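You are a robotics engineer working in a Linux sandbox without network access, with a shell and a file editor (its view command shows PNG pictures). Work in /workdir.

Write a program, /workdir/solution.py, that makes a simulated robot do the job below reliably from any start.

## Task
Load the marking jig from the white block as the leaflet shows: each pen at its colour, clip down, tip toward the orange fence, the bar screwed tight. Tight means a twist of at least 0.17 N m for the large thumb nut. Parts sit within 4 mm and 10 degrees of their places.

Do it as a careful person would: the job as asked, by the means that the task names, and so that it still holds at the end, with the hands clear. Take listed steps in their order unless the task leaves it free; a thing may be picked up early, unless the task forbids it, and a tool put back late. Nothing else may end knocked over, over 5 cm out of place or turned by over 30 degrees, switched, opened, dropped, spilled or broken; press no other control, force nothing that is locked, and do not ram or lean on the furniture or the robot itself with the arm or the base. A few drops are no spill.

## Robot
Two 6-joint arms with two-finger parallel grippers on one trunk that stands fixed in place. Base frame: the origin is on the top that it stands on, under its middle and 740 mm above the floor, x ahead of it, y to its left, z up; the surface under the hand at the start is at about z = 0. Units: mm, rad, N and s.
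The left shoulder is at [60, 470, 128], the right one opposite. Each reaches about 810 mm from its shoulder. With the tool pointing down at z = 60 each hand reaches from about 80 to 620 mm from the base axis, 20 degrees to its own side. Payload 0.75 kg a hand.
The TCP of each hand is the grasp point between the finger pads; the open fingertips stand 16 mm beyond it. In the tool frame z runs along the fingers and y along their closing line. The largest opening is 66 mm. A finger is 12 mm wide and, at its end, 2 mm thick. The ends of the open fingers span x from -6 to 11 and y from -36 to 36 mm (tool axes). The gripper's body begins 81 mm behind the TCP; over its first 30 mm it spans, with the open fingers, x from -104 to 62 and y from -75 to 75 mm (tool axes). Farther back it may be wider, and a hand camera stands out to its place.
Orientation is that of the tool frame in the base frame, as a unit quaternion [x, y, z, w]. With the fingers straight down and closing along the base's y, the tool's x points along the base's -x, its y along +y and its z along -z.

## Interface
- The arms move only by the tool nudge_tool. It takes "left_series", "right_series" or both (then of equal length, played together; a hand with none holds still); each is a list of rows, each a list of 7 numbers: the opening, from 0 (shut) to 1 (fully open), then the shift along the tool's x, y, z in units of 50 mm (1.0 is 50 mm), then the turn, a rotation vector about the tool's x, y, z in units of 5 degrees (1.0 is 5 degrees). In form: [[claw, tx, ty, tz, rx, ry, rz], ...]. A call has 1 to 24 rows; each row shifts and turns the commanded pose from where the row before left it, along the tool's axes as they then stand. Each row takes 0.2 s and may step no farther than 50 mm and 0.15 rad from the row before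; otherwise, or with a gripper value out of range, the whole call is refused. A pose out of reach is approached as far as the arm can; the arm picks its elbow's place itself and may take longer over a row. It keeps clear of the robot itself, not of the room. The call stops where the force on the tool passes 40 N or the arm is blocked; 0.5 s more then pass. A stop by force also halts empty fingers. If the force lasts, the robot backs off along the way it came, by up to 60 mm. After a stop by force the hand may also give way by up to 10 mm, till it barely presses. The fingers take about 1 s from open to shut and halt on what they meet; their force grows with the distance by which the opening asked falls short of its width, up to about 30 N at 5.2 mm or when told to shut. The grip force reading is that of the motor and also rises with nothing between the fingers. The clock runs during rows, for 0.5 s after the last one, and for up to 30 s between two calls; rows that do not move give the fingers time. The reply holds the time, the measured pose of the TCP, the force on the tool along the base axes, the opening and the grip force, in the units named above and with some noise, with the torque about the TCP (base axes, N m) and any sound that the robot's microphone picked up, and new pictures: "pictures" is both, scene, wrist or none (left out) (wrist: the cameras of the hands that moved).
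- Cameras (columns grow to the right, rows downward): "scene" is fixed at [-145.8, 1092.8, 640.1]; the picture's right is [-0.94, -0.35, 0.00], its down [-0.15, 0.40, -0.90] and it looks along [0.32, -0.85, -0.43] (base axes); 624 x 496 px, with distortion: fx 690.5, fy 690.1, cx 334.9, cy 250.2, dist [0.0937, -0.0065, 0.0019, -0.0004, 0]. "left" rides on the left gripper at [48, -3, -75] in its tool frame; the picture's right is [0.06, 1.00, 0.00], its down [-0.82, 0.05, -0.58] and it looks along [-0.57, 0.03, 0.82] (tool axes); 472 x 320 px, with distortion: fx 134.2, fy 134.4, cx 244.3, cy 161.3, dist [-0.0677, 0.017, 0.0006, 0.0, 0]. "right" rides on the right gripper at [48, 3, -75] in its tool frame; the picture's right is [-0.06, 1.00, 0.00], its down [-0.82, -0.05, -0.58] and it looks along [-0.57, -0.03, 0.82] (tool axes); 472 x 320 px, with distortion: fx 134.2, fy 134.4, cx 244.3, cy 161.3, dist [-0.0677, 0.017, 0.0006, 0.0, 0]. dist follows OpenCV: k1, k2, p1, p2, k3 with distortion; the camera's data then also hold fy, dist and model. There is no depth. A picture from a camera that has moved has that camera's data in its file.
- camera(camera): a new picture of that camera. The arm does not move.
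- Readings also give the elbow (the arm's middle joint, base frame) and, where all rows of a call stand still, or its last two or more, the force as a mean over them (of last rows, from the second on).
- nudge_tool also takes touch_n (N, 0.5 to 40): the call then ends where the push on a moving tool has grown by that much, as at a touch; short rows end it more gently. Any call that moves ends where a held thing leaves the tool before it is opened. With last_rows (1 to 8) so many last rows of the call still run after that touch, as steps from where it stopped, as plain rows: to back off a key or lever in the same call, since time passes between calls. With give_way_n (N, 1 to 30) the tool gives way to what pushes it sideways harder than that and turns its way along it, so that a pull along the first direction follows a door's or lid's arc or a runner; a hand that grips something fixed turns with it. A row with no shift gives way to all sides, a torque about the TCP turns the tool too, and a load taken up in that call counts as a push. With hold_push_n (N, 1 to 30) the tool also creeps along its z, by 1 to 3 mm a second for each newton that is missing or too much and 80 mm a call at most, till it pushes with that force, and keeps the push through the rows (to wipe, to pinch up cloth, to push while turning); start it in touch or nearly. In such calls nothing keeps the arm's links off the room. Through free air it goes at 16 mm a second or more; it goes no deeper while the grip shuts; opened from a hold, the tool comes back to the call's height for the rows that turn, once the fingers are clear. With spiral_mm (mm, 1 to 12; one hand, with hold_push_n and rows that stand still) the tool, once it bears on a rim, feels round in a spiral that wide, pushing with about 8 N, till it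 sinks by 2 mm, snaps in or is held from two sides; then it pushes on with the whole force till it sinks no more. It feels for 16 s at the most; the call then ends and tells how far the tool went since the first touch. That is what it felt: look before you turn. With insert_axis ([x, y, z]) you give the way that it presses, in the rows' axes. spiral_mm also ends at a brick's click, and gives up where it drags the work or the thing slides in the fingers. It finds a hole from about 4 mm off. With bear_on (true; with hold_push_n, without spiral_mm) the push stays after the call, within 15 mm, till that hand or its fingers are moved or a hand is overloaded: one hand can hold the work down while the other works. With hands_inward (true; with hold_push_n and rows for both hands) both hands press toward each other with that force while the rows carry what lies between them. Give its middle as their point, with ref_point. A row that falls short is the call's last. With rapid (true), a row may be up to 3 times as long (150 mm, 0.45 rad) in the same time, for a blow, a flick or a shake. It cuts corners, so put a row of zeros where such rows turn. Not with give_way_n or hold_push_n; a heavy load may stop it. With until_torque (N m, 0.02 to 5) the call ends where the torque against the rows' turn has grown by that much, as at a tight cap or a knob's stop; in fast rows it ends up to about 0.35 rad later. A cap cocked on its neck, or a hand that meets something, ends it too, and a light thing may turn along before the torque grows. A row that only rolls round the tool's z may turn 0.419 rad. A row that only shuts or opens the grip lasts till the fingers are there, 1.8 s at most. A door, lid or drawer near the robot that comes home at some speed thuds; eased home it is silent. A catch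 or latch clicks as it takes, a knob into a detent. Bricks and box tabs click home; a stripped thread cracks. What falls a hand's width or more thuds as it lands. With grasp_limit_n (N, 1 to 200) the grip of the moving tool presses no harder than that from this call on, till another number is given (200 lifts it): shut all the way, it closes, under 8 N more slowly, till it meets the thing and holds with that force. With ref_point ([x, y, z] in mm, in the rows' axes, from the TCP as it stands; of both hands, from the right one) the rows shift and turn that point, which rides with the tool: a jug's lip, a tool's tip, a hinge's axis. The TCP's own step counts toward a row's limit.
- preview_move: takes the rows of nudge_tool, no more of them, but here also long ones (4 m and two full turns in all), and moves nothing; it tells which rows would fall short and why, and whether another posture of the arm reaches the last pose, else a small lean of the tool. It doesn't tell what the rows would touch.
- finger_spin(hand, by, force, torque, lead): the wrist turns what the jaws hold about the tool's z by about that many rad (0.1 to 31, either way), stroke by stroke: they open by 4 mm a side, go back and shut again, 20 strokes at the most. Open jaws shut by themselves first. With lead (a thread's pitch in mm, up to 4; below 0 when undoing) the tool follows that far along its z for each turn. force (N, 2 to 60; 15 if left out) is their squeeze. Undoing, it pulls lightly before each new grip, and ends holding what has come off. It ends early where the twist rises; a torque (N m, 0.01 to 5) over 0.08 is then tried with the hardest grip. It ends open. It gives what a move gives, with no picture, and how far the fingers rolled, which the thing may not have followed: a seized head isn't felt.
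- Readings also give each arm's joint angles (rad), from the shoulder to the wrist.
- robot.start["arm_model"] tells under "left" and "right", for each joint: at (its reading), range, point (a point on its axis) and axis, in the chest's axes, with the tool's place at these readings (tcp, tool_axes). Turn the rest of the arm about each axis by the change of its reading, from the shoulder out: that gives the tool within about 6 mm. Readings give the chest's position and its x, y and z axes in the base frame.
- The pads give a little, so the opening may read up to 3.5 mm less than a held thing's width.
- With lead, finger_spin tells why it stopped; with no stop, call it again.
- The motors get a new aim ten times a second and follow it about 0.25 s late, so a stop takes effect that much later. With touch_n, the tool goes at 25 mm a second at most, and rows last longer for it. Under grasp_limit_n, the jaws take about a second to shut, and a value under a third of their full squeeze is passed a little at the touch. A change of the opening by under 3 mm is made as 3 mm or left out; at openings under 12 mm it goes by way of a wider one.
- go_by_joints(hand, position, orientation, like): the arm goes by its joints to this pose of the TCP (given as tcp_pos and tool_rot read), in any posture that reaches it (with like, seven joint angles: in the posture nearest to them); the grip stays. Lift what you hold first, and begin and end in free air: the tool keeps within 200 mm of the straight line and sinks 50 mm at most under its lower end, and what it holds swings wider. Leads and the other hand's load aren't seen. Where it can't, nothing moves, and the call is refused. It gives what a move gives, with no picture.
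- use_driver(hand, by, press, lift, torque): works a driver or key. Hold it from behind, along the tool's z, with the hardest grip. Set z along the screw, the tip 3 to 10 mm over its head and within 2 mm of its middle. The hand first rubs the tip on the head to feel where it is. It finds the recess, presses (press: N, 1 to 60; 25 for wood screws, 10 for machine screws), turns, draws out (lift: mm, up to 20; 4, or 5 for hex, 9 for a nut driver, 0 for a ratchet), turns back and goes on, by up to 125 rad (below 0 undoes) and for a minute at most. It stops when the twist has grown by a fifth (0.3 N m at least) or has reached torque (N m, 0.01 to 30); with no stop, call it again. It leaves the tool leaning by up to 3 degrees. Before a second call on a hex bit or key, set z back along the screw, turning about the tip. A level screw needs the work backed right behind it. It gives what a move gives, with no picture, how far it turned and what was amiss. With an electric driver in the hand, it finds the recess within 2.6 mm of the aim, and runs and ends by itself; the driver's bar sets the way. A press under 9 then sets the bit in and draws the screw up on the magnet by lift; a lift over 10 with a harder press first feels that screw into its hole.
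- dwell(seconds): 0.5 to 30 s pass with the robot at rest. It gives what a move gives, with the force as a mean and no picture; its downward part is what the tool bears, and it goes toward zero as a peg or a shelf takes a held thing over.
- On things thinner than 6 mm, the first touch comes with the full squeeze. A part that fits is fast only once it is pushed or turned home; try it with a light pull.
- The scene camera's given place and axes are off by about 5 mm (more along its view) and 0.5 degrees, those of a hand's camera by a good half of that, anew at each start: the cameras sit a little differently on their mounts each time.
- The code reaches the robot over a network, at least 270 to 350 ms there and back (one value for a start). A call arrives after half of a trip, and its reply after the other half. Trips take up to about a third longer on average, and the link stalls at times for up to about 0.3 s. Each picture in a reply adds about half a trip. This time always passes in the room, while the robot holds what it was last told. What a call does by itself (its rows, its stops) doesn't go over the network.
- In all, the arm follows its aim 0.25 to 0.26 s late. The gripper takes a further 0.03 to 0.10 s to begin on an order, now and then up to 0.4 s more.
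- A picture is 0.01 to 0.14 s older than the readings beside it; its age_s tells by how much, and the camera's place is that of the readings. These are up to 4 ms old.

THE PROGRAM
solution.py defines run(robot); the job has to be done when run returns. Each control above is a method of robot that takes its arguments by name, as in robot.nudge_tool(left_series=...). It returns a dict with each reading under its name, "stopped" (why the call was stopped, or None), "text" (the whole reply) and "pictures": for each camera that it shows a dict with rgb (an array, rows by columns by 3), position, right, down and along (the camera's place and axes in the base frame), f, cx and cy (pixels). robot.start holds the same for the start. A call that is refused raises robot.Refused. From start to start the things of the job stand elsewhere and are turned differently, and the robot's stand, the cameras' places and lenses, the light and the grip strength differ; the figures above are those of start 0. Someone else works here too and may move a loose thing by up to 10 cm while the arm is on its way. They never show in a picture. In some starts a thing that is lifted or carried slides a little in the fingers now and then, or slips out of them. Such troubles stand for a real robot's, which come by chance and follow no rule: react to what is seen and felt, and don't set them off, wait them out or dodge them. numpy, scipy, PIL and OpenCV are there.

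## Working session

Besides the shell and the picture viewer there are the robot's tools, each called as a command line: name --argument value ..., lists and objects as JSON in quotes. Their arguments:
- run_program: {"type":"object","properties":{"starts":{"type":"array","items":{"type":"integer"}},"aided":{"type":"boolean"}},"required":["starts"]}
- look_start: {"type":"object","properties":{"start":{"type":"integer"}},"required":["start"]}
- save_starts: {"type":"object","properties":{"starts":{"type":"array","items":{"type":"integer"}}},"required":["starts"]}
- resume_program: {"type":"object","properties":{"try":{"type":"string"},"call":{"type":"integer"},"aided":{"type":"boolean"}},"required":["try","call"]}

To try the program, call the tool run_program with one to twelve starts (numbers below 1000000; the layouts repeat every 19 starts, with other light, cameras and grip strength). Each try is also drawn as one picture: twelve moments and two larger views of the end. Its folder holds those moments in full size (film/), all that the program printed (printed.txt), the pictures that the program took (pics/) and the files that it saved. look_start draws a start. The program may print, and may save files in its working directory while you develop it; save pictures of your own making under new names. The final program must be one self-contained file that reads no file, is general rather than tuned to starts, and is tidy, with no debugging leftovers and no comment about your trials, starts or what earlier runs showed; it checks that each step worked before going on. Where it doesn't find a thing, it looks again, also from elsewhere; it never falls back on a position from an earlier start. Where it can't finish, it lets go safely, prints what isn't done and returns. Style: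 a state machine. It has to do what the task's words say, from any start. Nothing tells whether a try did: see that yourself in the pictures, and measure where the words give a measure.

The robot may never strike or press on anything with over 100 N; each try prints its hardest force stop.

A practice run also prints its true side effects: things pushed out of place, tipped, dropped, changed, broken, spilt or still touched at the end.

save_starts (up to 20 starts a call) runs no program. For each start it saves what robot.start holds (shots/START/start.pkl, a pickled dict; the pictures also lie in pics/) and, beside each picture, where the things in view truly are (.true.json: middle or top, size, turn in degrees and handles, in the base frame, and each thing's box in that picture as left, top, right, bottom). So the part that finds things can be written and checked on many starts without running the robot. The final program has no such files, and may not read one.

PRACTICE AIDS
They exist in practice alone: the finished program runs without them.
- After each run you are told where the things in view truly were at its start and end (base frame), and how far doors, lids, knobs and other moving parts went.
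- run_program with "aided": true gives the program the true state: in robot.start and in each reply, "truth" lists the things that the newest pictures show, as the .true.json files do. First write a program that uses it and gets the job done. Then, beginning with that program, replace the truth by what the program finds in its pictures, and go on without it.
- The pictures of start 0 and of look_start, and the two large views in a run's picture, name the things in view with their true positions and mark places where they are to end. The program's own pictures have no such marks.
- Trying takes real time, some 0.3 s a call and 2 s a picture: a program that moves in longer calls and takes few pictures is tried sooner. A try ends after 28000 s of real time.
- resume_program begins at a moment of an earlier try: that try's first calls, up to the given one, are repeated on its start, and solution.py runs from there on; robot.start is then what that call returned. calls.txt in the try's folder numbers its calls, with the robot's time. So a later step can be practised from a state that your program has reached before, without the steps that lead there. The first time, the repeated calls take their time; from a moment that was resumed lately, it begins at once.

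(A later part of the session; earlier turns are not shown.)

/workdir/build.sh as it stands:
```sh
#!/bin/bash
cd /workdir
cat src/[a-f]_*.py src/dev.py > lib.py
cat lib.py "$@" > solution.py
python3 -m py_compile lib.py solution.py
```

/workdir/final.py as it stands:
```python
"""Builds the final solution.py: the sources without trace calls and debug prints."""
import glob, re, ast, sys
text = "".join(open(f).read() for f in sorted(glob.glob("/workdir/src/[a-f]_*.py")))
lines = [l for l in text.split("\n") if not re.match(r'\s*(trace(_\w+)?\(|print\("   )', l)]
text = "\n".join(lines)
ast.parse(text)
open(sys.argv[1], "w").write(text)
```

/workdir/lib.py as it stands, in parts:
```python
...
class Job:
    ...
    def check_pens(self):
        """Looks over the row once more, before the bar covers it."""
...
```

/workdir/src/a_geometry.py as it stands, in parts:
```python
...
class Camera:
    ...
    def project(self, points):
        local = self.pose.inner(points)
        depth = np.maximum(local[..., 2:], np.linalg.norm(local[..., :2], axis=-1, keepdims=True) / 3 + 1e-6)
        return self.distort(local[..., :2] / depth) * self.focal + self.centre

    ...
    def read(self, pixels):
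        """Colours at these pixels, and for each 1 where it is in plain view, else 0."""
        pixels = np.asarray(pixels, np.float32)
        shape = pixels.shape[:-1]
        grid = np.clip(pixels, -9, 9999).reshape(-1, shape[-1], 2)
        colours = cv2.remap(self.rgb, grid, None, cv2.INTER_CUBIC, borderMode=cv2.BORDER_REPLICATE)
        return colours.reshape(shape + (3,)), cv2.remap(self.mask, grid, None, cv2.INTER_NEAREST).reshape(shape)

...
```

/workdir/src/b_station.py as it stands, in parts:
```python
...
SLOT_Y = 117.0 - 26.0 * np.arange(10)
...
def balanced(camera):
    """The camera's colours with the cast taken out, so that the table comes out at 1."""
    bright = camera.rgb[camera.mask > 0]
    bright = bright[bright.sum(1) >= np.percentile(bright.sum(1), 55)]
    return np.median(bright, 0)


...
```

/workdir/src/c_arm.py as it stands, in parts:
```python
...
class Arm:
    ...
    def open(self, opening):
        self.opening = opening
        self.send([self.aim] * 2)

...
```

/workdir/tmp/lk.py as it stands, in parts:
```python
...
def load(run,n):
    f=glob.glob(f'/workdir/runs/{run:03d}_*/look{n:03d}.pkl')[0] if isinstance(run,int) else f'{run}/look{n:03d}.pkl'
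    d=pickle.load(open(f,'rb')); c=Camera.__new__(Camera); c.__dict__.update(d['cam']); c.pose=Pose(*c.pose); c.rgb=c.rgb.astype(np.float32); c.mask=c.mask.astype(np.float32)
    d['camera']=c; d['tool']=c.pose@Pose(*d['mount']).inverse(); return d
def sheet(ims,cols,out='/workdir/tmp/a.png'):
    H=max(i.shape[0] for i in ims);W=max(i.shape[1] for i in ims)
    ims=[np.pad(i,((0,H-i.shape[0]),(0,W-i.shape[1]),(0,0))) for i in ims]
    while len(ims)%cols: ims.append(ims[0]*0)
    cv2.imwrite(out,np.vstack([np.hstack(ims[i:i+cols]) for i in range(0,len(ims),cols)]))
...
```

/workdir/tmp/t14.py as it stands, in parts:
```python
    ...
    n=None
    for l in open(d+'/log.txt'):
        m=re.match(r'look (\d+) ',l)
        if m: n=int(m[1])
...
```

run_program --starts '[124,125,126,127,128,129,130,131,132,133,134,135]' --aided true

```text
start 124: the program ran to its end; ended at 1262 s after 598 calls; force stops 0; side effects: none; picture: runs/038_start124/film.png
truly, at the start (base frame, mm): thick pen middle [301.0, 281.0, 76.0], turned 8.0 degrees; thick pen middle [259.0, 330.0, 76.0], turned -14.0 degrees; thick pen middle [385.0, 280.0, 76.0], turned 20.0 degrees; thick pen middle [385.0, 329.0, 76.0], turned 0.0 degrees; thick pen middle [259.0, 281.0, 76.0], turned -6.0 degrees; thick pen middle [301.0, 329.0, 76.0], turned 12.0 degrees; thick pen middle [427.0, 282.0, 76.0], turned -18.0 degrees; thick pen middle [343.0, 281.0, 76.0], turned 5.0 degrees; thick pen middle [427.0, 328.0, 76.0], turned 16.0 degrees; thick pen middle [343.0, 329.0, 76.0], turned -9.0 degrees; clamp bar middle [495.0, -64.0, 6.0], turned 90.0 degrees; large thumb nut middle [107.0, 93.0, 8.0], turned -113.0 degrees; large thumb nut middle [420.0, 100.0, 8.0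], turned -38.0 degrees; pen grip middle [405.0, -395.0, 33.0], turned -70.0 degrees; pen grip middle [355.0, -395.0, 33.0], turned -90.0 degrees; ink refill middle [404.0, -336.0, 52.0], turned -90.0 degrees
truly, at the end (base frame, mm): thick pen middle [313.0, 167.0, 27.0], turned 90.0 degrees; thick pen middle [312.0, 115.0, 27.0], turned 90.0 degrees; thick pen middle [313.0, 141.0, 27.0], turned -90.0 degrees; thick pen middle [313.0, 63.0, 27.0], turned -90.0 degrees; thick pen middle [313.0, 89.0, 27.0], turned 90.0 degrees; thick pen middle [314.0, 11.0, 27.0], turned 90.0 degrees; thick pen middle [313.0, 37.0, 27.0], turned -90.0 degrees; thick pen middle [313.0, -15.0, 27.0], turned 90.0 degrees; thick pen middle [312.0, -67.0, 27.0], turned -90.0 degrees; thick pen middle [311.0, -41.0, 27.0], turned -90.0 degrees; clamp bar middle [347.0, 50.0, 41.0], turned 90.0 degrees; large thumb nut middle [347.0, -97.0, 55.0], turned -139.0 degrees; large thumb nut middle [347.0, 197.0, 55.0], turned -64.0 degrees; ink refill middle [254.0, -336.0, 52.0], turned -90.0 degrees; ink refill middle [304.0, -336.0, 52.0], turned -90.0 degrees; ink refill middle [354.0, -336.0, 52.0], turned -90.0 degrees
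drag_bar: the bar had to be dragged clear
drag_bar: the bar had to be dragged clear
The jig is loaded.

start 125: the program ran to its end; ended at 1264 s after 622 calls; force stops 0; side effects: none; picture: runs/038_start125/film.png
truly, at the start (base frame, mm): thick pen middle [301.0, 231.0, 76.0], turned 8.0 degrees; thick pen middle [259.0, 280.0, 76.0], turned -14.0 degrees; thick pen middle [385.0, 230.0, 76.0], turned 20.0 degrees; thick pen middle [385.0, 279.0, 76.0], turned 0.0 degrees; thick pen middle [259.0, 231.0, 76.0], turned -6.0 degrees; thick pen middle [301.0, 279.0, 76.0], turned 12.0 degrees; thick pen middle [427.0, 232.0, 76.0], turned -18.0 degrees; thick pen middle [343.0, 231.0, 76.0], turned 5.0 degrees; thick pen middle [427.0, 278.0, 76.0], turned 16.0 degrees; thick pen middle [343.0, 279.0, 76.0], turned -9.0 degrees; clamp bar middle [460.0, 0.0, 22.0], turned -90.0 degrees; large thumb nut middle [166.0, 106.0, 8.0], turned 107.0 degrees; large thumb nut middle [411.0, -169.0, 8.0], turned -38.0 degrees; pen grip middle [405.0, -445.0, 33.0], turned -70.0 degrees; ink refill middle [404.0, -386.0, 52.0], turned -90.0 degrees; pen grip middle [355.0, -445.0, 33.0], turned -90.0 degrees
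truly, at the end (base frame, mm): thick pen middle [312.0, 117.0, 27.0], turned 90.0 degrees; thick pen middle [312.0, 65.0, 27.0], turned 90.0 degrees; thick pen middle [312.0, 91.0, 27.0], turned -90.0 degrees; thick pen middle [312.0, 13.0, 27.0], turned -90.0 degrees; thick pen middle [313.0, 39.0, 27.0], turned -90.0 degrees; thick pen middle [313.0, -39.0, 27.0], turned 90.0 degrees; thick pen middle [311.0, -13.0, 27.0], turned -90.0 degrees; thick pen middle [311.0, -65.0, 27.0], turned 90.0 degrees; thick pen middle [313.0, -117.0, 27.0], turned -90.0 degrees; thick pen middle [313.0, -91.0, 27.0], turned 90.0 degrees; clamp bar middle [347.0, 0.0, 41.0], turned -90.0 degrees; large thumb nut middle [347.0, 147.0, 55.0], turned -95.0 degrees; large thumb nut middle [347.0, -147.0, 55.0], turned -58.0 degrees; ink refill middle [254.0, -386.0, 52.0], turned -90.0 degrees; ink refill middle [304.0, -386.0, 52.0], turned -90.0 degrees; ink refill middle [354.0, -386.0, 52.0], turned -90.0 degrees
set_nut: the nut has slid in the fingers
The jig is loaded.

start 126: the program ran to its end; ended at 1266 s after 591 calls; force stops 0; side effects: none; picture: runs/038_start126/film.png
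truly, at the start (base frame, mm): thick pen middle [251.0, 231.0, 76.0], turned 8.0 degrees; thick pen middle [209.0, 280.0, 76.0], turned -14.0 degrees; thick pen middle [335.0, 230.0, 76.0], turned 20.0 degrees; thick pen middle [335.0, 279.0, 76.0], turned 0.0 degrees; thick pen middle [209.0, 231.0, 76.0], turned -6.0 degrees; thick pen middle [251.0, 279.0, 76.0], turned 12.0 degrees; thick pen middle [377.0, 232.0, 76.0], turned -18.0 degrees; thick pen middle [293.0, 231.0, 76.0], turned 5.0 degrees; thick pen middle [377.0, 278.0, 76.0], turned 16.0 degrees; thick pen middle [293.0, 279.0, 76.0], turned -9.0 degrees; clamp bar middle [429.0, -112.0, 22.0], turned -91.0 degrees; large thumb nut middle [104.0, 39.0, 8.0], turned -96.0 degrees; pen grip middle [355.0, -445.0, 33.0], turned -70.0 degrees; ink refill middle [354.0, -386.0, 52.0], turned -90.0 degrees; pen grip middle [305.0, -445.0, 33.0], turned -90.0 degrees; ink refill middle [304.0, -386.0, 52.0], turned -90.0 degrees
truly, at the end (base frame, mm): thick pen middle [263.0, 117.0, 27.0], turned -90.0 degrees; thick pen middle [264.0, 65.0, 27.0], turned 90.0 degrees; thick pen middle [264.0, 91.0, 27.0], turned 90.0 degrees; thick pen middle [263.0, 13.0, 27.0], turned 90.0 degrees; thick pen middle [263.0, 39.0, 27.0], turned 90.0 degrees; thick pen middle [262.0, -39.0, 27.0], turned -90.0 degrees; thick pen middle [263.0, -13.0, 27.0], turned 90.0 degrees; thick pen middle [262.0, -65.0, 27.0], turned 90.0 degrees; thick pen middle [262.0, -117.0, 27.0], turned -90.0 degrees; thick pen middle [263.0, -91.0, 27.0], turned 90.0 degrees; clamp bar middle [296.0, 0.0, 41.0], turned -90.0 degrees; large thumb nut middle [297.0, -147.0, 55.0], turned -25.0 degrees; large thumb nut middle [297.0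, 147.0, 55.0], turned -101.0 degrees; ink refill middle [204.0, -386.0, 52.0], turned -90.0 degrees; ink refill middle [254.0, -386.0, 52.0], turned -90.0 degrees; ink refill middle [304.0, -386.0, 52.0], turned -90.0 degrees
The jig is loaded.

start 127: the program ran to its end; ended at 1226 s after 602 calls; force stops 0; side effects: none; picture: runs/038_start127/film.png
truly, at the start (base frame, mm): thick pen middle [301.0, 231.0, 76.0], turned 8.0 degrees; thick pen middle [259.0, 280.0, 76.0], turned -14.0 degrees; thick pen middle [385.0, 230.0, 76.0], turned 20.0 degrees; thick pen middle [385.0, 279.0, 76.0], turned 0.0 degrees; thick pen middle [259.0, 231.0, 76.0], turned -6.0 degrees; thick pen middle [301.0, 279.0, 76.0], turned 12.0 degrees; thick pen middle [427.0, 232.0, 76.0], turned -18.0 degrees; thick pen middle [343.0, 231.0, 76.0], turned 5.0 degrees; thick pen middle [427.0, 278.0, 76.0], turned 16.0 degrees; thick pen middle [343.0, 279.0, 76.0], turned -9.0 degrees; clamp bar middle [460.0, 0.0, 22.0], turned -90.0 degrees; large thumb nut middle [449.0, -262.0, 8.0], turned 58.0 degrees; large thumb nut middle [91.0, -237.0, 8.0], turned 84.0 degrees; ink refill middle [404.0, -386.0, 52.0], turned -90.0 degrees; pen grip middle [405.0, -445.0, 33.0], turned -70.0 degrees; ink refill middle [354.0, -386.0, 52.0], turned -90.0 degrees
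truly, at the end (base frame, mm): thick pen middle [313.0, 117.0, 27.0], turned -90.0 degrees; thick pen middle [313.0, 65.0, 27.0], turned 90.0 degrees; thick pen middle [312.0, 91.0, 27.0], turned -90.0 degrees; thick pen middle [312.0, 13.0, 27.0], turned -90.0 degrees; thick pen middle [312.0, 39.0, 27.0], turned 90.0 degrees; thick pen middle [312.0, -39.0, 27.0], turned 90.0 degrees; thick pen middle [314.0, -13.0, 27.0], turned 90.0 degrees; thick pen middle [314.0, -65.0, 27.0], turned -90.0 degrees; thick pen middle [314.0, -117.0, 27.0], turned 90.0 degrees; thick pen middle [312.0, -91.0, 27.0], turned -90.0 degrees; clamp bar middle [348.0, 1.0, 41.0], turned -90.0 degrees; large thumb nut middle [347.0, -147.0, 55.0], turned 37.0 degrees; large thumb nut middle [347.0, 147.0, 55.0], turned -90.0 degrees; ink refill middle [254.0, -386.0, 52.0], turned -90.0 degrees; ink refill middle [304.0, -386.0, 52.0], turned -90.0 degrees; ink refill middle [354.0, -386.0, 52.0], turned -90.0 degrees
The jig is loaded.

start 128: the program ran to its end; ended at 1219 s after 573 calls; force stops 0; side effects: none; picture: runs/038_start128/film.png
truly, at the start (base frame, mm): thick pen middle [301.0, 231.0, 76.0], turned 8.0 degrees; thick pen middle [259.0, 280.0, 76.0], turned -14.0 degrees; thick pen middle [385.0, 230.0, 76.0], turned 20.0 degrees; thick pen middle [385.0, 279.0, 76.0], turned 0.0 degrees; thick pen middle [259.0, 231.0, 76.0], turned -6.0 degrees; thick pen middle [301.0, 279.0, 76.0], turned 12.0 degrees; thick pen middle [427.0, 232.0, 76.0], turned -18.0 degrees; thick pen middle [343.0, 231.0, 76.0], turned 5.0 degrees; thick pen middle [427.0, 278.0, 76.0], turned 16.0 degrees; thick pen middle [343.0, 279.0, 76.0], turned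 -9.0 degrees; clamp bar middle [460.0, 0.0, 22.0], turned -90.0 degrees; large thumb nut middle [178.0, -192.0, 8.0], turned -41.0 degrees; large thumb nut middle [247.0, -297.0, 8.0], turned -171.0 degrees; leaflet middle [609.0, 6.0, 133.0], turned -86.0 degrees; ink refill middle [304.0, -386.0, 52.0], turned -90.0 degrees; ink refill middle [254.0, -386.0, 52.0], turned -90.0 degrees
truly, at the end (base frame, mm): thick pen middle [314.0, 117.0, 27.0], turned -90.0 degrees; thick pen middle [313.0, 65.0, 27.0], turned 90.0 degrees; thick pen middle [313.0, 91.0, 27.0], turned -90.0 degrees; thick pen middle [314.0, 13.0, 27.0], turned 90.0 degrees; thick pen middle [312.0, 39.0, 27.0], turned 90.0 degrees; thick pen middle [311.0, -39.0, 27.0], turned 90.0 degrees; thick pen middle [312.0, -13.0, 27.0], turned -90.0 degrees; thick pen middle [313.0, -65.0, 27.0], turned 90.0 degrees; thick pen middle [314.0, -117.0, 27.0], turned -90.0 degrees; thick pen middle [313.0, -91.0, 27.0], turned 90.0 degrees; clamp bar middle [346.0, 1.0, 41.0], turned -90.0 degrees; large thumb nut middle [347.0, 147.0, 55.0], turned 118.0 degrees; large thumb nut middle [347.0, -147.0, 55.0], turned 168.0 degrees; ink refill middle [254.0, -386.0, 52.0], turned -90.0 degrees; ink refill middle [304.0, -386.0, 52.0], turned -90.0 degrees; ink refill middle [354.0, -386.0, 52.0], turned -90.0 degrees
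The jig is loaded.

start 129: the program ran to its end; ended at 1138 s after 555 calls; force stops 0; side effects: none; picture: runs/038_start129/film.png
truly, at the start (base frame, mm): thick pen middle [301.0, 231.0, 76.0], turned 8.0 degrees; thick pen middle [259.0, 280.0, 76.0], turned -14.0 degrees; thick pen middle [385.0, 230.0, 76.0], turned 20.0 degrees; thick pen middle [385.0, 279.0, 76.0], turned 0.0 degrees; thick pen middle [259.0, 231.0, 76.0], turned -6.0 degrees; thick pen middle [301.0, 279.0, 76.0], turned 12.0 degrees; thick pen middle [427.0, 232.0, 76.0], turned -18.0 degrees; thick pen middle [343.0, 231.0, 76.0], turned 5.0 degrees; thick pen middle [427.0, 278.0, 76.0], turned 16.0 degrees; thick pen middle [343.0, 279.0, 76.0], turned -9.0 degrees; clamp bar middle [448.0, 48.0, 22.0], turned -96.0 degrees; large thumb nut middle [191.0, -94.0, 8.0], turned 44.0 degrees; large thumb nut middle [116.0, -291.0, 8.0], turned -1.0 degrees; leaflet middle [618.0, 22.0, 133.0], turned -92.0 degrees; ink refill middle [304.0, -386.0, 52.0], turned -90.0 degrees; ink refill middle [254.0, -386.0, 52.0], turned -90.0 degrees
truly, at the end (base frame, mm): thick pen middle [313.0, 117.0, 27.0], turned 90.0 degrees; thick pen middle [312.0, 65.0, 27.0], turned -90.0 degrees; thick pen middle [311.0, 91.0, 27.0], turned -90.0 degrees; thick pen middle [313.0, 13.0, 27.0], turned 90.0 degrees; thick pen middle [312.0, 39.0, 27.0], turned 90.0 degrees; thick pen middle [312.0, -39.0, 27.0], turned -90.0 degrees; thick pen middle [313.0, -13.0, 27.0], turned 90.0 degrees; thick pen middle [312.0, -65.0, 27.0], turned 90.0 degrees; thick pen middle [311.0, -117.0, 27.0], turned 90.0 degrees; thick pen middle [313.0, -91.0, 27.0], turned -90.0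 degrees; clamp bar middle [346.0, 0.0, 41.0], turned -90.0 degrees; large thumb nut middle [347.0, 147.0, 55.0], turned 22.0 degrees; large thumb nut middle [347.0, -147.0, 55.0], turned -22.0 degrees; ink refill middle [254.0, -386.0, 52.0], turned -90.0 degrees; ink refill middle [304.0, -386.0, 52.0], turned -90.0 degrees; ink refill middle [354.0, -386.0, 52.0], turned -90.0 degrees
The jig is loaded.

start 130: the program ran to its end; ended at 1255 s after 590 calls; force stops 0; side effects: none; picture: runs/038_start130/film.png
truly, at the start (base frame, mm): thick pen middle [301.0, 231.0, 76.0], turned 8.0 degrees; thick pen middle [259.0, 280.0, 76.0], turned -14.0 degrees; thick pen middle [385.0, 230.0, 76.0], turned 20.0 degrees; thick pen middle [385.0, 279.0, 76.0], turned 0.0 degrees; thick pen middle [259.0, 231.0, 76.0], turned -6.0 degrees; thick pen middle [301.0, 279.0, 76.0], turned 12.0 degrees; thick pen middle [427.0, 232.0, 76.0], turned -18.0 degrees; thick pen middle [343.0, 231.0, 76.0], turned 5.0 degrees; thick pen middle [427.0, 278.0, 76.0], turned 16.0 degrees; thick pen middle [343.0, 279.0, 76.0], turned -9.0 degrees; clamp bar middle [441.0, -26.0, 15.0], turned -104.0 degrees; large thumb nut middle [308.0, -294.0, 8.0], turned 17.0 degrees; large thumb nut middle [136.0, -274.0, 8.0], turned -45.0 degrees; leaflet middle [611.0, 35.0, 133.0], turned -91.0 degrees; ink refill middle [304.0, -386.0, 52.0], turned -90.0 degrees; ink refill middle [254.0, -386.0, 52.0], turned -90.0 degrees
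truly, at the end (base frame, mm): thick pen middle [312.0, 117.0, 27.0], turned 90.0 degrees; thick pen middle [314.0, 65.0, 27.0], turned -90.0 degrees; thick pen middle [312.0, 91.0, 27.0], turned 90.0 degrees; thick pen middle [312.0, 13.0, 27.0], turned -90.0 degrees; thick pen middle [313.0, 39.0, 27.0], turned 90.0 degrees; thick pen middle [314.0, -39.0, 27.0], turned 90.0 degrees; thick pen middle [314.0, -13.0, 27.0], turned -90.0 degrees; thick pen middle [313.0, -65.0, 27.0], turned -90.0 degrees; thick pen middle [314.0, -117.0, 27.0], turned -90.0 degrees; thick pen middle [311.0, -91.0, 27.0], turned -90.0 degrees; clamp bar middle [347.0, 0.0, 41.0], turned -90.0 degrees; large thumb nut middle [347.0, -147.0, 55.0], turned -5.0 degrees; large thumb nut middle [347.0, 147.0, 55.0], turned 144.0 degrees; ink refill middle [254.0, -386.0, 52.0], turned -90.0 degrees; ink refill middle [304.0, -386.0, 52.0], turned -90.0 degrees; ink refill middle [354.0, -386.0, 52.0], turned -90.0 degrees
The jig is loaded.

start 131: the program ran to its end; ended at 1225 s after 562 calls; force stops 0; side effects: none; picture: runs/038_start131/film.png
truly, at the start (base frame, mm): thick pen middle [301.0, 231.0, 76.0], turned 8.0 degrees; thick pen middle [259.0, 280.0, 76.0], turned -14.0 degrees; thick pen middle [385.0, 230.0, 76.0], turned 20.0 degrees; thick pen middle [385.0, 279.0, 76.0], turned 0.0 degrees; thick pen middle [259.0, 231.0, 76.0], turned -6.0 degrees; thick pen middle [301.0, 279.0, 76.0], turned 12.0 degrees; thick pen middle [427.0, 232.0, 76.0], turned -18.0 degrees; thick pen middle [343.0, 231.0, 76.0], turned 5.0 degrees; thick pen middle [427.0, 278.0, 76.0], turned 16.0 degrees; thick pen middle [343.0, 279.0, 76.0], turned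 -9.0 degrees; clamp bar middle [460.0, 0.0, 22.0], turned -90.0 degrees; large thumb nut middle [421.0, -193.0, 8.0], turned 173.0 degrees; large thumb nut middle [335.0, -181.0, 13.0], turned 165.0 degrees; ink refill middle [404.0, -386.0, 52.0], turned -90.0 degrees; pen grip middle [405.0, -445.0, 33.0], turned -70.0 degrees; ink refill middle [354.0, -386.0, 52.0], turned -90.0 degrees
truly, at the end (base frame, mm): thick pen middle [314.0, 117.0, 27.0], turned 90.0 degrees; thick pen middle [313.0, 65.0, 27.0], turned 90.0 degrees; thick pen middle [313.0, 91.0, 27.0], turned -90.0 degrees; thick pen middle [313.0, 13.0, 27.0], turned -90.0 degrees; thick pen middle [313.0, 39.0, 27.0], turned 90.0 degrees; thick pen middle [311.0, -39.0, 27.0], turned 90.0 degrees; thick pen middle [311.0, -13.0, 27.0], turned -90.0 degrees; thick pen middle [314.0, -65.0, 27.0], turned 90.0 degrees; thick pen middle [311.0, -117.0, 27.0], turned 90.0 degrees; thick pen middle [311.0, -91.0, 27.0], turned 90.0 degrees; clamp bar middle [346.0, 0.0, 41.0], turned -90.0 degrees; large thumb nut middle [347.0, -147.0, 55.0], turned 151.0 degrees; large thumb nut middle [347.0, 147.0, 55.0], turned 120.0 degrees; ink refill middle [254.0, -386.0, 52.0], turned -90.0 degrees; ink refill middle [304.0, -386.0, 52.0], turned -90.0 degrees; ink refill middle [354.0, -386.0, 52.0], turned -90.0 degrees
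The jig is loaded.

start 132: the program ran to its end; ended at 1220 s after 579 calls; force stops 0; side effects: none; picture: runs/038_start132/film.png
truly, at the start (base frame, mm): thick pen middle [301.0, 231.0, 76.0], turned 8.0 degrees; thick pen middle [259.0, 280.0, 76.0], turned -14.0 degrees; thick pen middle [385.0, 230.0, 76.0], turned 20.0 degrees; thick pen middle [385.0, 279.0, 76.0], turned 0.0 degrees; thick pen middle [259.0, 231.0, 76.0], turned -6.0 degrees; thick pen middle [301.0, 279.0, 76.0], turned 12.0 degrees; thick pen middle [427.0, 232.0, 76.0], turned -18.0 degrees; thick pen middle [343.0, 231.0, 76.0], turned 5.0 degrees; thick pen middle [427.0, 278.0, 76.0], turned 16.0 degrees; thick pen middle [343.0, 279.0, 76.0], turned -9.0 degrees; clamp bar middle [460.0, 0.0, 22.0], turned -90.0 degrees; large thumb nut middle [157.0, -77.0, 8.0], turned -111.0 degrees; large thumb nut middle [191.0, -202.0, 8.0], turned 109.0 degrees; leaflet middle [588.0, 26.0, 133.0], turned -90.0 degrees; ink refill middle [304.0, -386.0, 52.0], turned -90.0 degrees; ink refill middle [254.0, -386.0, 52.0], turned -90.0 degrees
truly, at the end (base frame, mm): thick pen middle [313.0, 117.0, 27.0], turned 90.0 degrees; thick pen middle [312.0, 65.0, 27.0], turned 90.0 degrees; thick pen middle [313.0, 91.0, 27.0], turned 90.0 degrees; thick pen middle [312.0, 13.0, 27.0], turned 90.0 degrees; thick pen middle [314.0, 39.0, 27.0], turned -90.0 degrees; thick pen middle [314.0, -39.0, 27.0], turned -90.0 degrees; thick pen middle [312.0, -13.0, 27.0], turned 90.0 degrees; thick pen middle [311.0, -65.0, 27.0], turned 90.0 degrees; thick pen middle [314.0, -117.0, 27.0], turned -90.0 degrees; thick pen middle [313.0, -91.0, 27.0], turned -90.0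 degrees; clamp bar middle [347.0, 0.0, 41.0], turned -90.0 degrees; large thumb nut middle [347.0, 147.0, 55.0], turned -133.0 degrees; large thumb nut middle [347.0, -147.0, 55.0], turned 87.0 degrees; ink refill middle [254.0, -386.0, 52.0], turned -90.0 degrees; ink refill middle [304.0, -386.0, 52.0], turned -90.0 degrees; ink refill middle [354.0, -386.0, 52.0], turned -90.0 degrees
The jig is loaded.

start 133: the program ran to its end; ended at 1197 s after 565 calls; force stops 0; side effects: none; picture: runs/038_start133/film.png
truly, at the start (base frame, mm): thick pen middle [251.0, 281.0, 76.0], turned 8.0 degrees; thick pen middle [209.0, 330.0, 76.0], turned -14.0 degrees; thick pen middle [335.0, 280.0, 76.0], turned 20.0 degrees; thick pen middle [335.0, 329.0, 76.0], turned 0.0 degrees; thick pen middle [209.0, 281.0, 76.0], turned -6.0 degrees; thick pen middle [251.0, 329.0, 76.0], turned 12.0 degrees; thick pen middle [377.0, 282.0, 76.0], turned -18.0 degrees; thick pen middle [293.0, 281.0, 76.0], turned 5.0 degrees; thick pen middle [377.0, 328.0, 76.0], turned 16.0 degrees; thick pen middle [293.0, 329.0, 76.0], turned -9.0 degrees; clamp bar middle [403.0, 45.0, 22.0], turned -90.0 degrees; large thumb nut middle [395.0, -204.0, 8.0], turned 79.0 degrees; large thumb nut middle [155.0, -211.0, 8.0], turned 26.0 degrees; pen grip middle [355.0, -395.0, 33.0], turned -70.0 degrees; ink refill middle [354.0, -336.0, 52.0], turned -90.0 degrees; pen grip middle [305.0, -395.0, 33.0], turned -90.0 degrees
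truly, at the end (base frame, mm): thick pen middle [262.0, 167.0, 27.0], turned 90.0 degrees; thick pen middle [264.0, 115.0, 27.0], turned 90.0 degrees; thick pen middle [264.0, 141.0, 27.0], turned -90.0 degrees; thick pen middle [263.0, 63.0, 27.0], turned 90.0 degrees; thick pen middle [263.0, 89.0, 27.0], turned 90.0 degrees; thick pen middle [262.0, 11.0, 27.0], turned 90.0 degrees; thick pen middle [264.0, 37.0, 27.0], turned 90.0 degrees; thick pen middle [261.0, -15.0, 27.0], turned -90.0 degrees; thick pen middle [264.0, -67.0, 27.0], turned 90.0 degrees; thick pen middle [263.0, -41.0, 27.0], turned -90.0 degrees; clamp bar middle [296.0, 50.0, 41.0], turned -90.0 degrees; large thumb nut middle [297.0, 197.0, 55.0], turned -5.0 degrees; large thumb nut middle [297.0, -97.0, 55.0], turned 3.0 degrees; ink refill middle [204.0, -336.0, 52.0], turned -90.0 degrees; ink refill middle [254.0, -336.0, 52.0], turned -90.0 degrees; ink refill middle [304.0, -336.0, 52.0], turned -90.0 degrees
The jig is loaded.

start 134: the program ran to its end; ended at 1273 s after 612 calls; force stops 0; side effects: none; picture: runs/038_start134/film.png
truly, at the start (base frame, mm): thick pen middle [301.0, 231.0, 76.0], turned 8.0 degrees; thick pen middle [259.0, 280.0, 76.0], turned -14.0 degrees; thick pen middle [385.0, 230.0, 76.0], turned 20.0 degrees; thick pen middle [385.0, 279.0, 76.0], turned 0.0 degrees; thick pen middle [259.0, 231.0, 76.0], turned -6.0 degrees; thick pen middle [301.0, 279.0, 76.0], turned 12.0 degrees; thick pen middle [427.0, 232.0, 76.0], turned -18.0 degrees; thick pen middle [343.0, 231.0, 76.0], turned 5.0 degrees; thick pen middle [427.0, 278.0, 76.0], turned 16.0 degrees; thick pen middle [343.0, 279.0, 76.0], turned -9.0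 degrees; clamp bar middle [460.0, 0.0, 22.0], turned -90.0 degrees; large thumb nut middle [417.0, -150.0, 8.0], turned -87.0 degrees; large thumb nut middle [230.0, -281.0, 8.0], turned 86.0 degrees; pen grip middle [405.0, -445.0, 33.0], turned -70.0 degrees; ink refill middle [404.0, -386.0, 52.0], turned -90.0 degrees; pen grip middle [355.0, -445.0, 33.0], turned -90.0 degrees
truly, at the end (base frame, mm): thick pen middle [313.0, 117.0, 27.0], turned 90.0 degrees; thick pen middle [314.0, 65.0, 27.0], turned -90.0 degrees; thick pen middle [313.0, 91.0, 27.0], turned 90.0 degrees; thick pen middle [312.0, 13.0, 27.0], turned 90.0 degrees; thick pen middle [313.0, 39.0, 27.0], turned 90.0 degrees; thick pen middle [313.0, -39.0, 27.0], turned -90.0 degrees; thick pen middle [313.0, -13.0, 27.0], turned -90.0 degrees; thick pen middle [313.0, -65.0, 27.0], turned -90.0 degrees; thick pen middle [313.0, -117.0, 27.0], turned -90.0 degrees; thick pen middle [312.0, -91.0, 27.0], turned -90.0 degrees; clamp bar middle [347.0, -1.0, 41.0], turned -90.0 degrees; large thumb nut middle [347.0, 147.0, 55.0], turned 75.0 degrees; large thumb nut middle [347.0, -147.0, 55.0], turned 63.0 degrees; ink refill middle [254.0, -386.0, 52.0], turned -90.0 degrees; ink refill middle [304.0, -386.0, 52.0], turned -90.0 degrees; ink refill middle [354.0, -386.0, 52.0], turned -90.0 degrees
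The jig is loaded.

start 135: the program ran to its end; ended at 1128 s after 547 calls; force stops 0; side effects: none; picture: runs/038_start135/film.png
truly, at the start (base frame, mm): thick pen middle [301.0, 331.0, 76.0], turned 8.0 degrees; thick pen middle [259.0, 380.0, 76.0], turned -14.0 degrees; thick pen middle [385.0, 330.0, 76.0], turned 20.0 degrees; thick pen middle [385.0, 379.0, 76.0], turned 0.0 degrees; thick pen middle [259.0, 331.0, 76.0], turned -6.0 degrees; thick pen middle [301.0, 379.0, 76.0], turned 12.0 degrees; thick pen middle [427.0, 332.0, 76.0], turned -18.0 degrees; thick pen middle [343.0, 331.0, 76.0], turned 5.0 degrees; thick pen middle [427.0, 378.0, 76.0], turned 16.0 degrees; thick pen middle [343.0, 379.0, 76.0], turned -9.0 degrees; clamp bar middle [460.0, 100.0, 22.0], turned -90.0 degrees; large thumb nut middle [94.0, -58.0, 8.0], turned -146.0 degrees; large thumb nut middle [194.0, 86.0, 8.0], turned -110.0 degrees; pen grip middle [405.0, -345.0, 33.0], turned -70.0 degrees; pen grip middle [355.0, -345.0, 33.0], turned -90.0 degrees; pen grip middle [305.0, -345.0, 33.0], turned -60.0 degrees
truly, at the end (base frame, mm): thick pen middle [313.0, 217.0, 27.0], turned 90.0 degrees; thick pen middle [313.0, 165.0, 27.0], turned 90.0 degrees; thick pen middle [314.0, 191.0, 27.0], turned 90.0 degrees; thick pen middle [312.0, 113.0, 27.0], turned 90.0 degrees; thick pen middle [313.0, 139.0, 27.0], turned 90.0 degrees; thick pen middle [313.0, 61.0, 27.0], turned 90.0 degrees; thick pen middle [313.0, 87.0, 27.0], turned 90.0 degrees; thick pen middle [313.0, 35.0, 27.0], turned 90.0 degrees; thick pen middle [314.0, -17.0, 27.0], turned -90.0 degrees; thick pen middle [311.0, 9.0, 27.0], turned -90.0 degrees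; clamp bar middle [348.0, 99.0, 41.0], turned -90.0 degrees; large thumb nut middle [347.0, -47.0, 55.0], turned -166.0 degrees; large thumb nut middle [347.0, 247.0, 55.0], turned -129.0 degrees; ink refill middle [254.0, -286.0, 52.0], turned -90.0 degrees; ink refill middle [304.0, -286.0, 52.0], turned -90.0 degrees; ink refill middle [354.0, -286.0, 52.0], turned -90.0 degrees
The jig is loaded.
```

```bash
cd /workdir && cat > tmp/rows.py <<'EOF'
import sys,re; sys.path.insert(0,'/workdir/tmp')
from lk import *
ims=[]
for d in sorted(glob.glob('/workdir/runs/'+sys.argv[1])):
    txt=open(d+'/log.txt').read()
    m=list(re.finditer(r'== check_pens.*?(?=\n==)',txt,re.S))[-1]
    ns=[int(x) for x in re.findall(r'look (\d+) ',m.group(0))][:2]
    parts=[]
    for n,ys in zip(ns,((0,132),(-132,0))):
        c=load(d,n)['camera']
        P=np.stack(np.meshgrid(np.arange(212,395,0.8),np.arange(ys[1],ys[0],-0.8),[31.],indexing='ij'),-1)[:,:,0]
        parts.append(np.clip(c.read(c.project(P))[0]*200/balanced(c),0,255).astype(np.uint8)[...,::-1])
    im=np.hstack(parts).copy(); cv2.putText(im,d[-3:],(2,12),0,0.45,(0,255,255),1); ims.append(im)
sheet(ims,4)
EOF
python3 tmp/rows.py '03[78]_*'
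```

```text
(no output)
```

View /workdir/tmp/a.png

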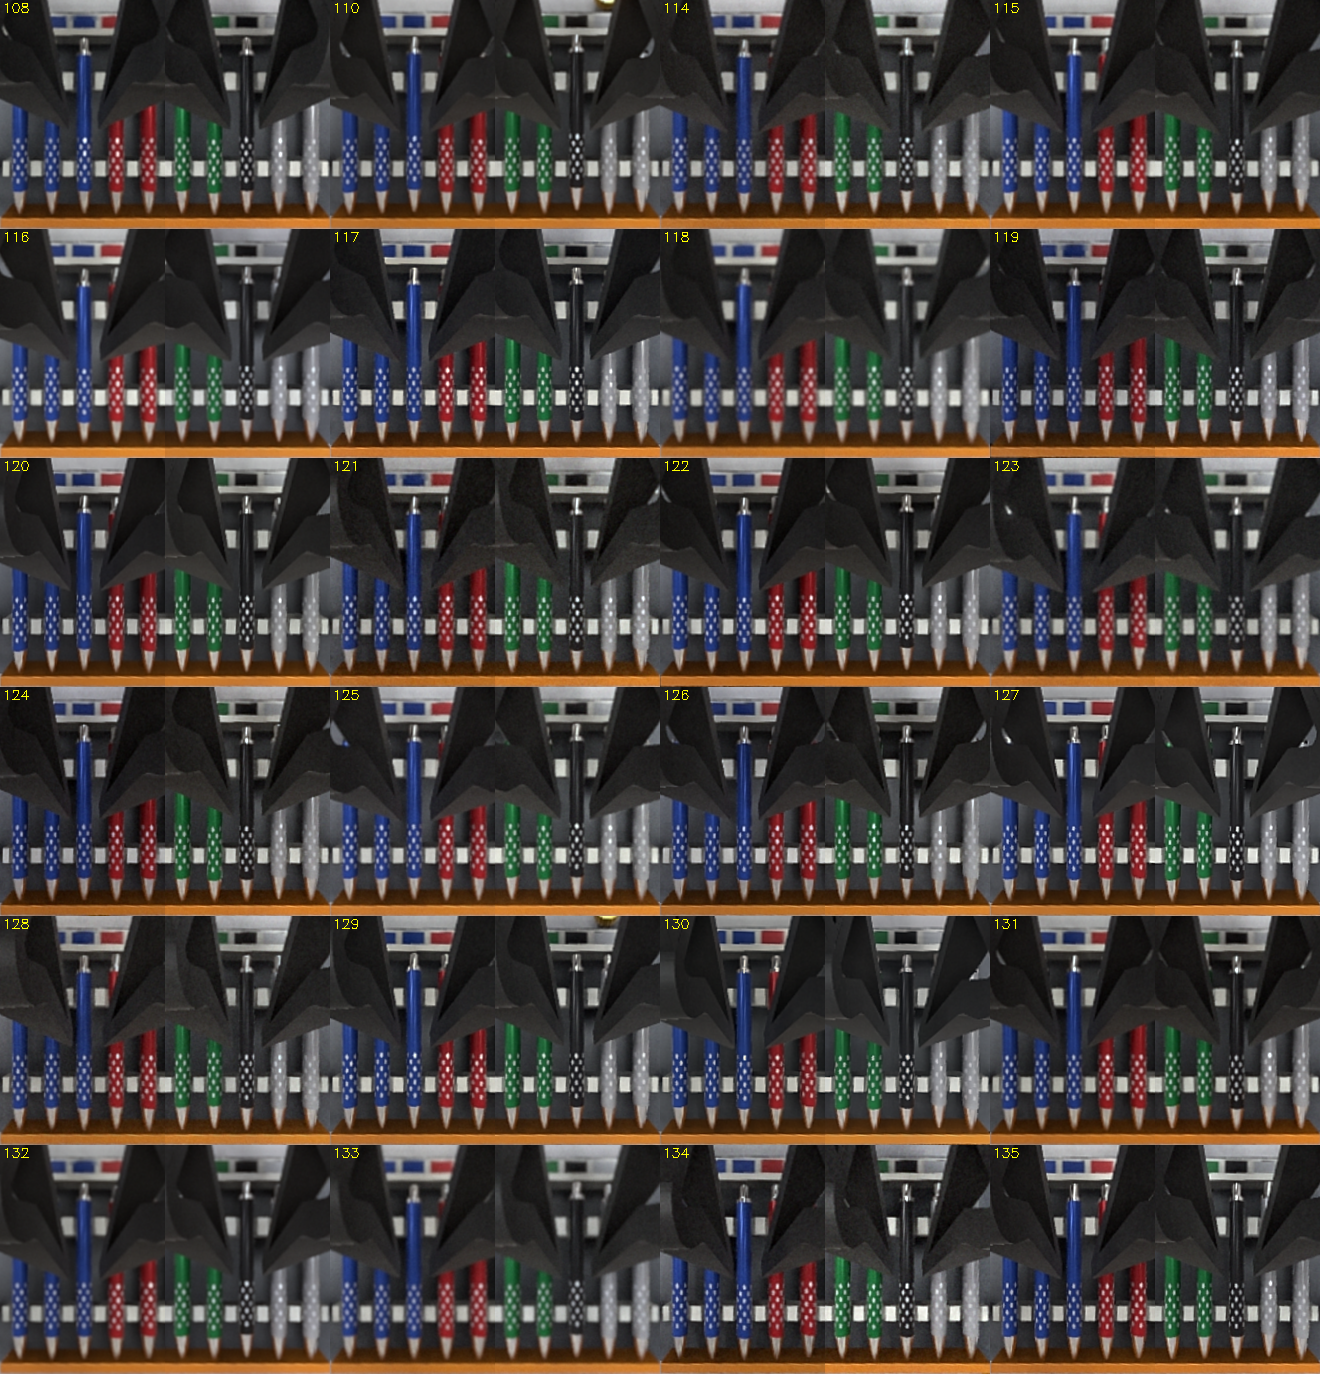

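```bash
cd /workdir && cat > tmp/rows2.py <<'EOF'
import sys,re; sys.path.insert(0,'/workdir/tmp')
from lk import *
ims=[]
for d in sorted(glob.glob('/workdir/runs/'+sys.argv[1])):
    txt=open(d+'/log.txt').read().split('== check_pens')[0]
    last={}; n=None
    for l in txt.split('\n'):
        if m:=re.match(r'look (\d+) ',l): n=int(m[1])
        if m:=re.match(r'   seat (\d+) ',l): last[int(m[1])]=n
    parts=[]
    for s in range(10):
        c=load(d,last[s])['camera']; y=SLOT_Y[s]
        P=np.stack(np.meshgrid(np.arange(236,330,0.6),np.arange(y+10,y-10,-0.6),[31.],indexing='ij'),-1)[:,:,0]
        parts.append(np.clip(c.read(c.project(P))[0]*200/balanced(c),0,255).astype(np.uint8)[...,::-1])
    im=np.hstack(parts).copy(); cv2.putText(im,d[-3:],(2,12),0,0.45,(0,255,255),1); ims.append(im)
sheet(ims,4)
EOF
python3 tmp/rows2.py '03[78]_*'
```

```text
(no output)
```

View /workdir/tmp/a.png

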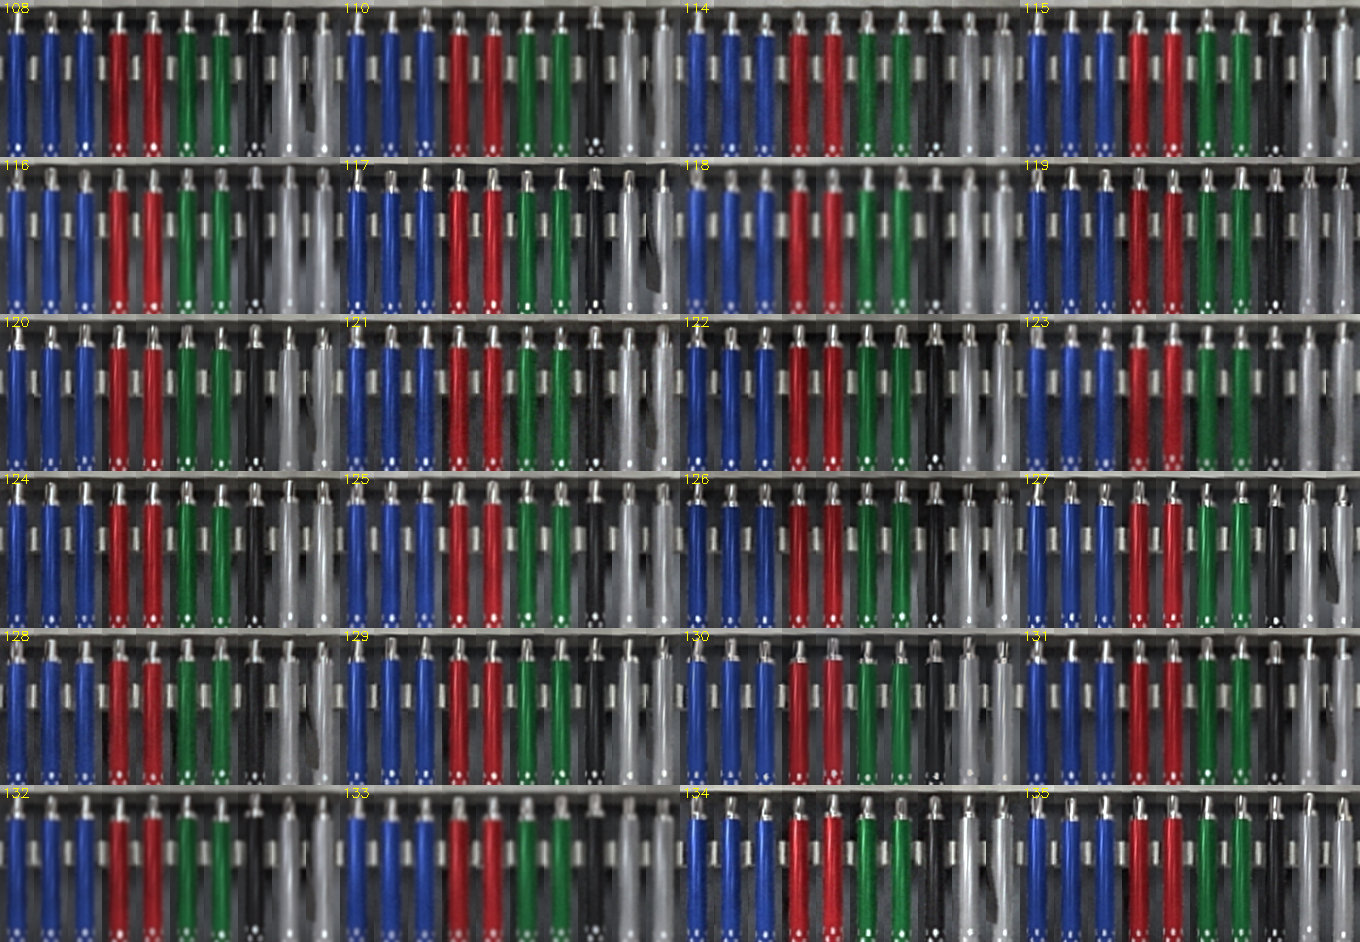

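```bash
cd /workdir && python3 final.py solution.py && python3 -m py_compile solution.py && cp solution.py old/final_039.py && grep -c "trace\|truth\|open(\"" solution.py; md5sum solution.py
```

```text
0
a4f69f47e77e9b44eddd201df263d69f  solution.py
```

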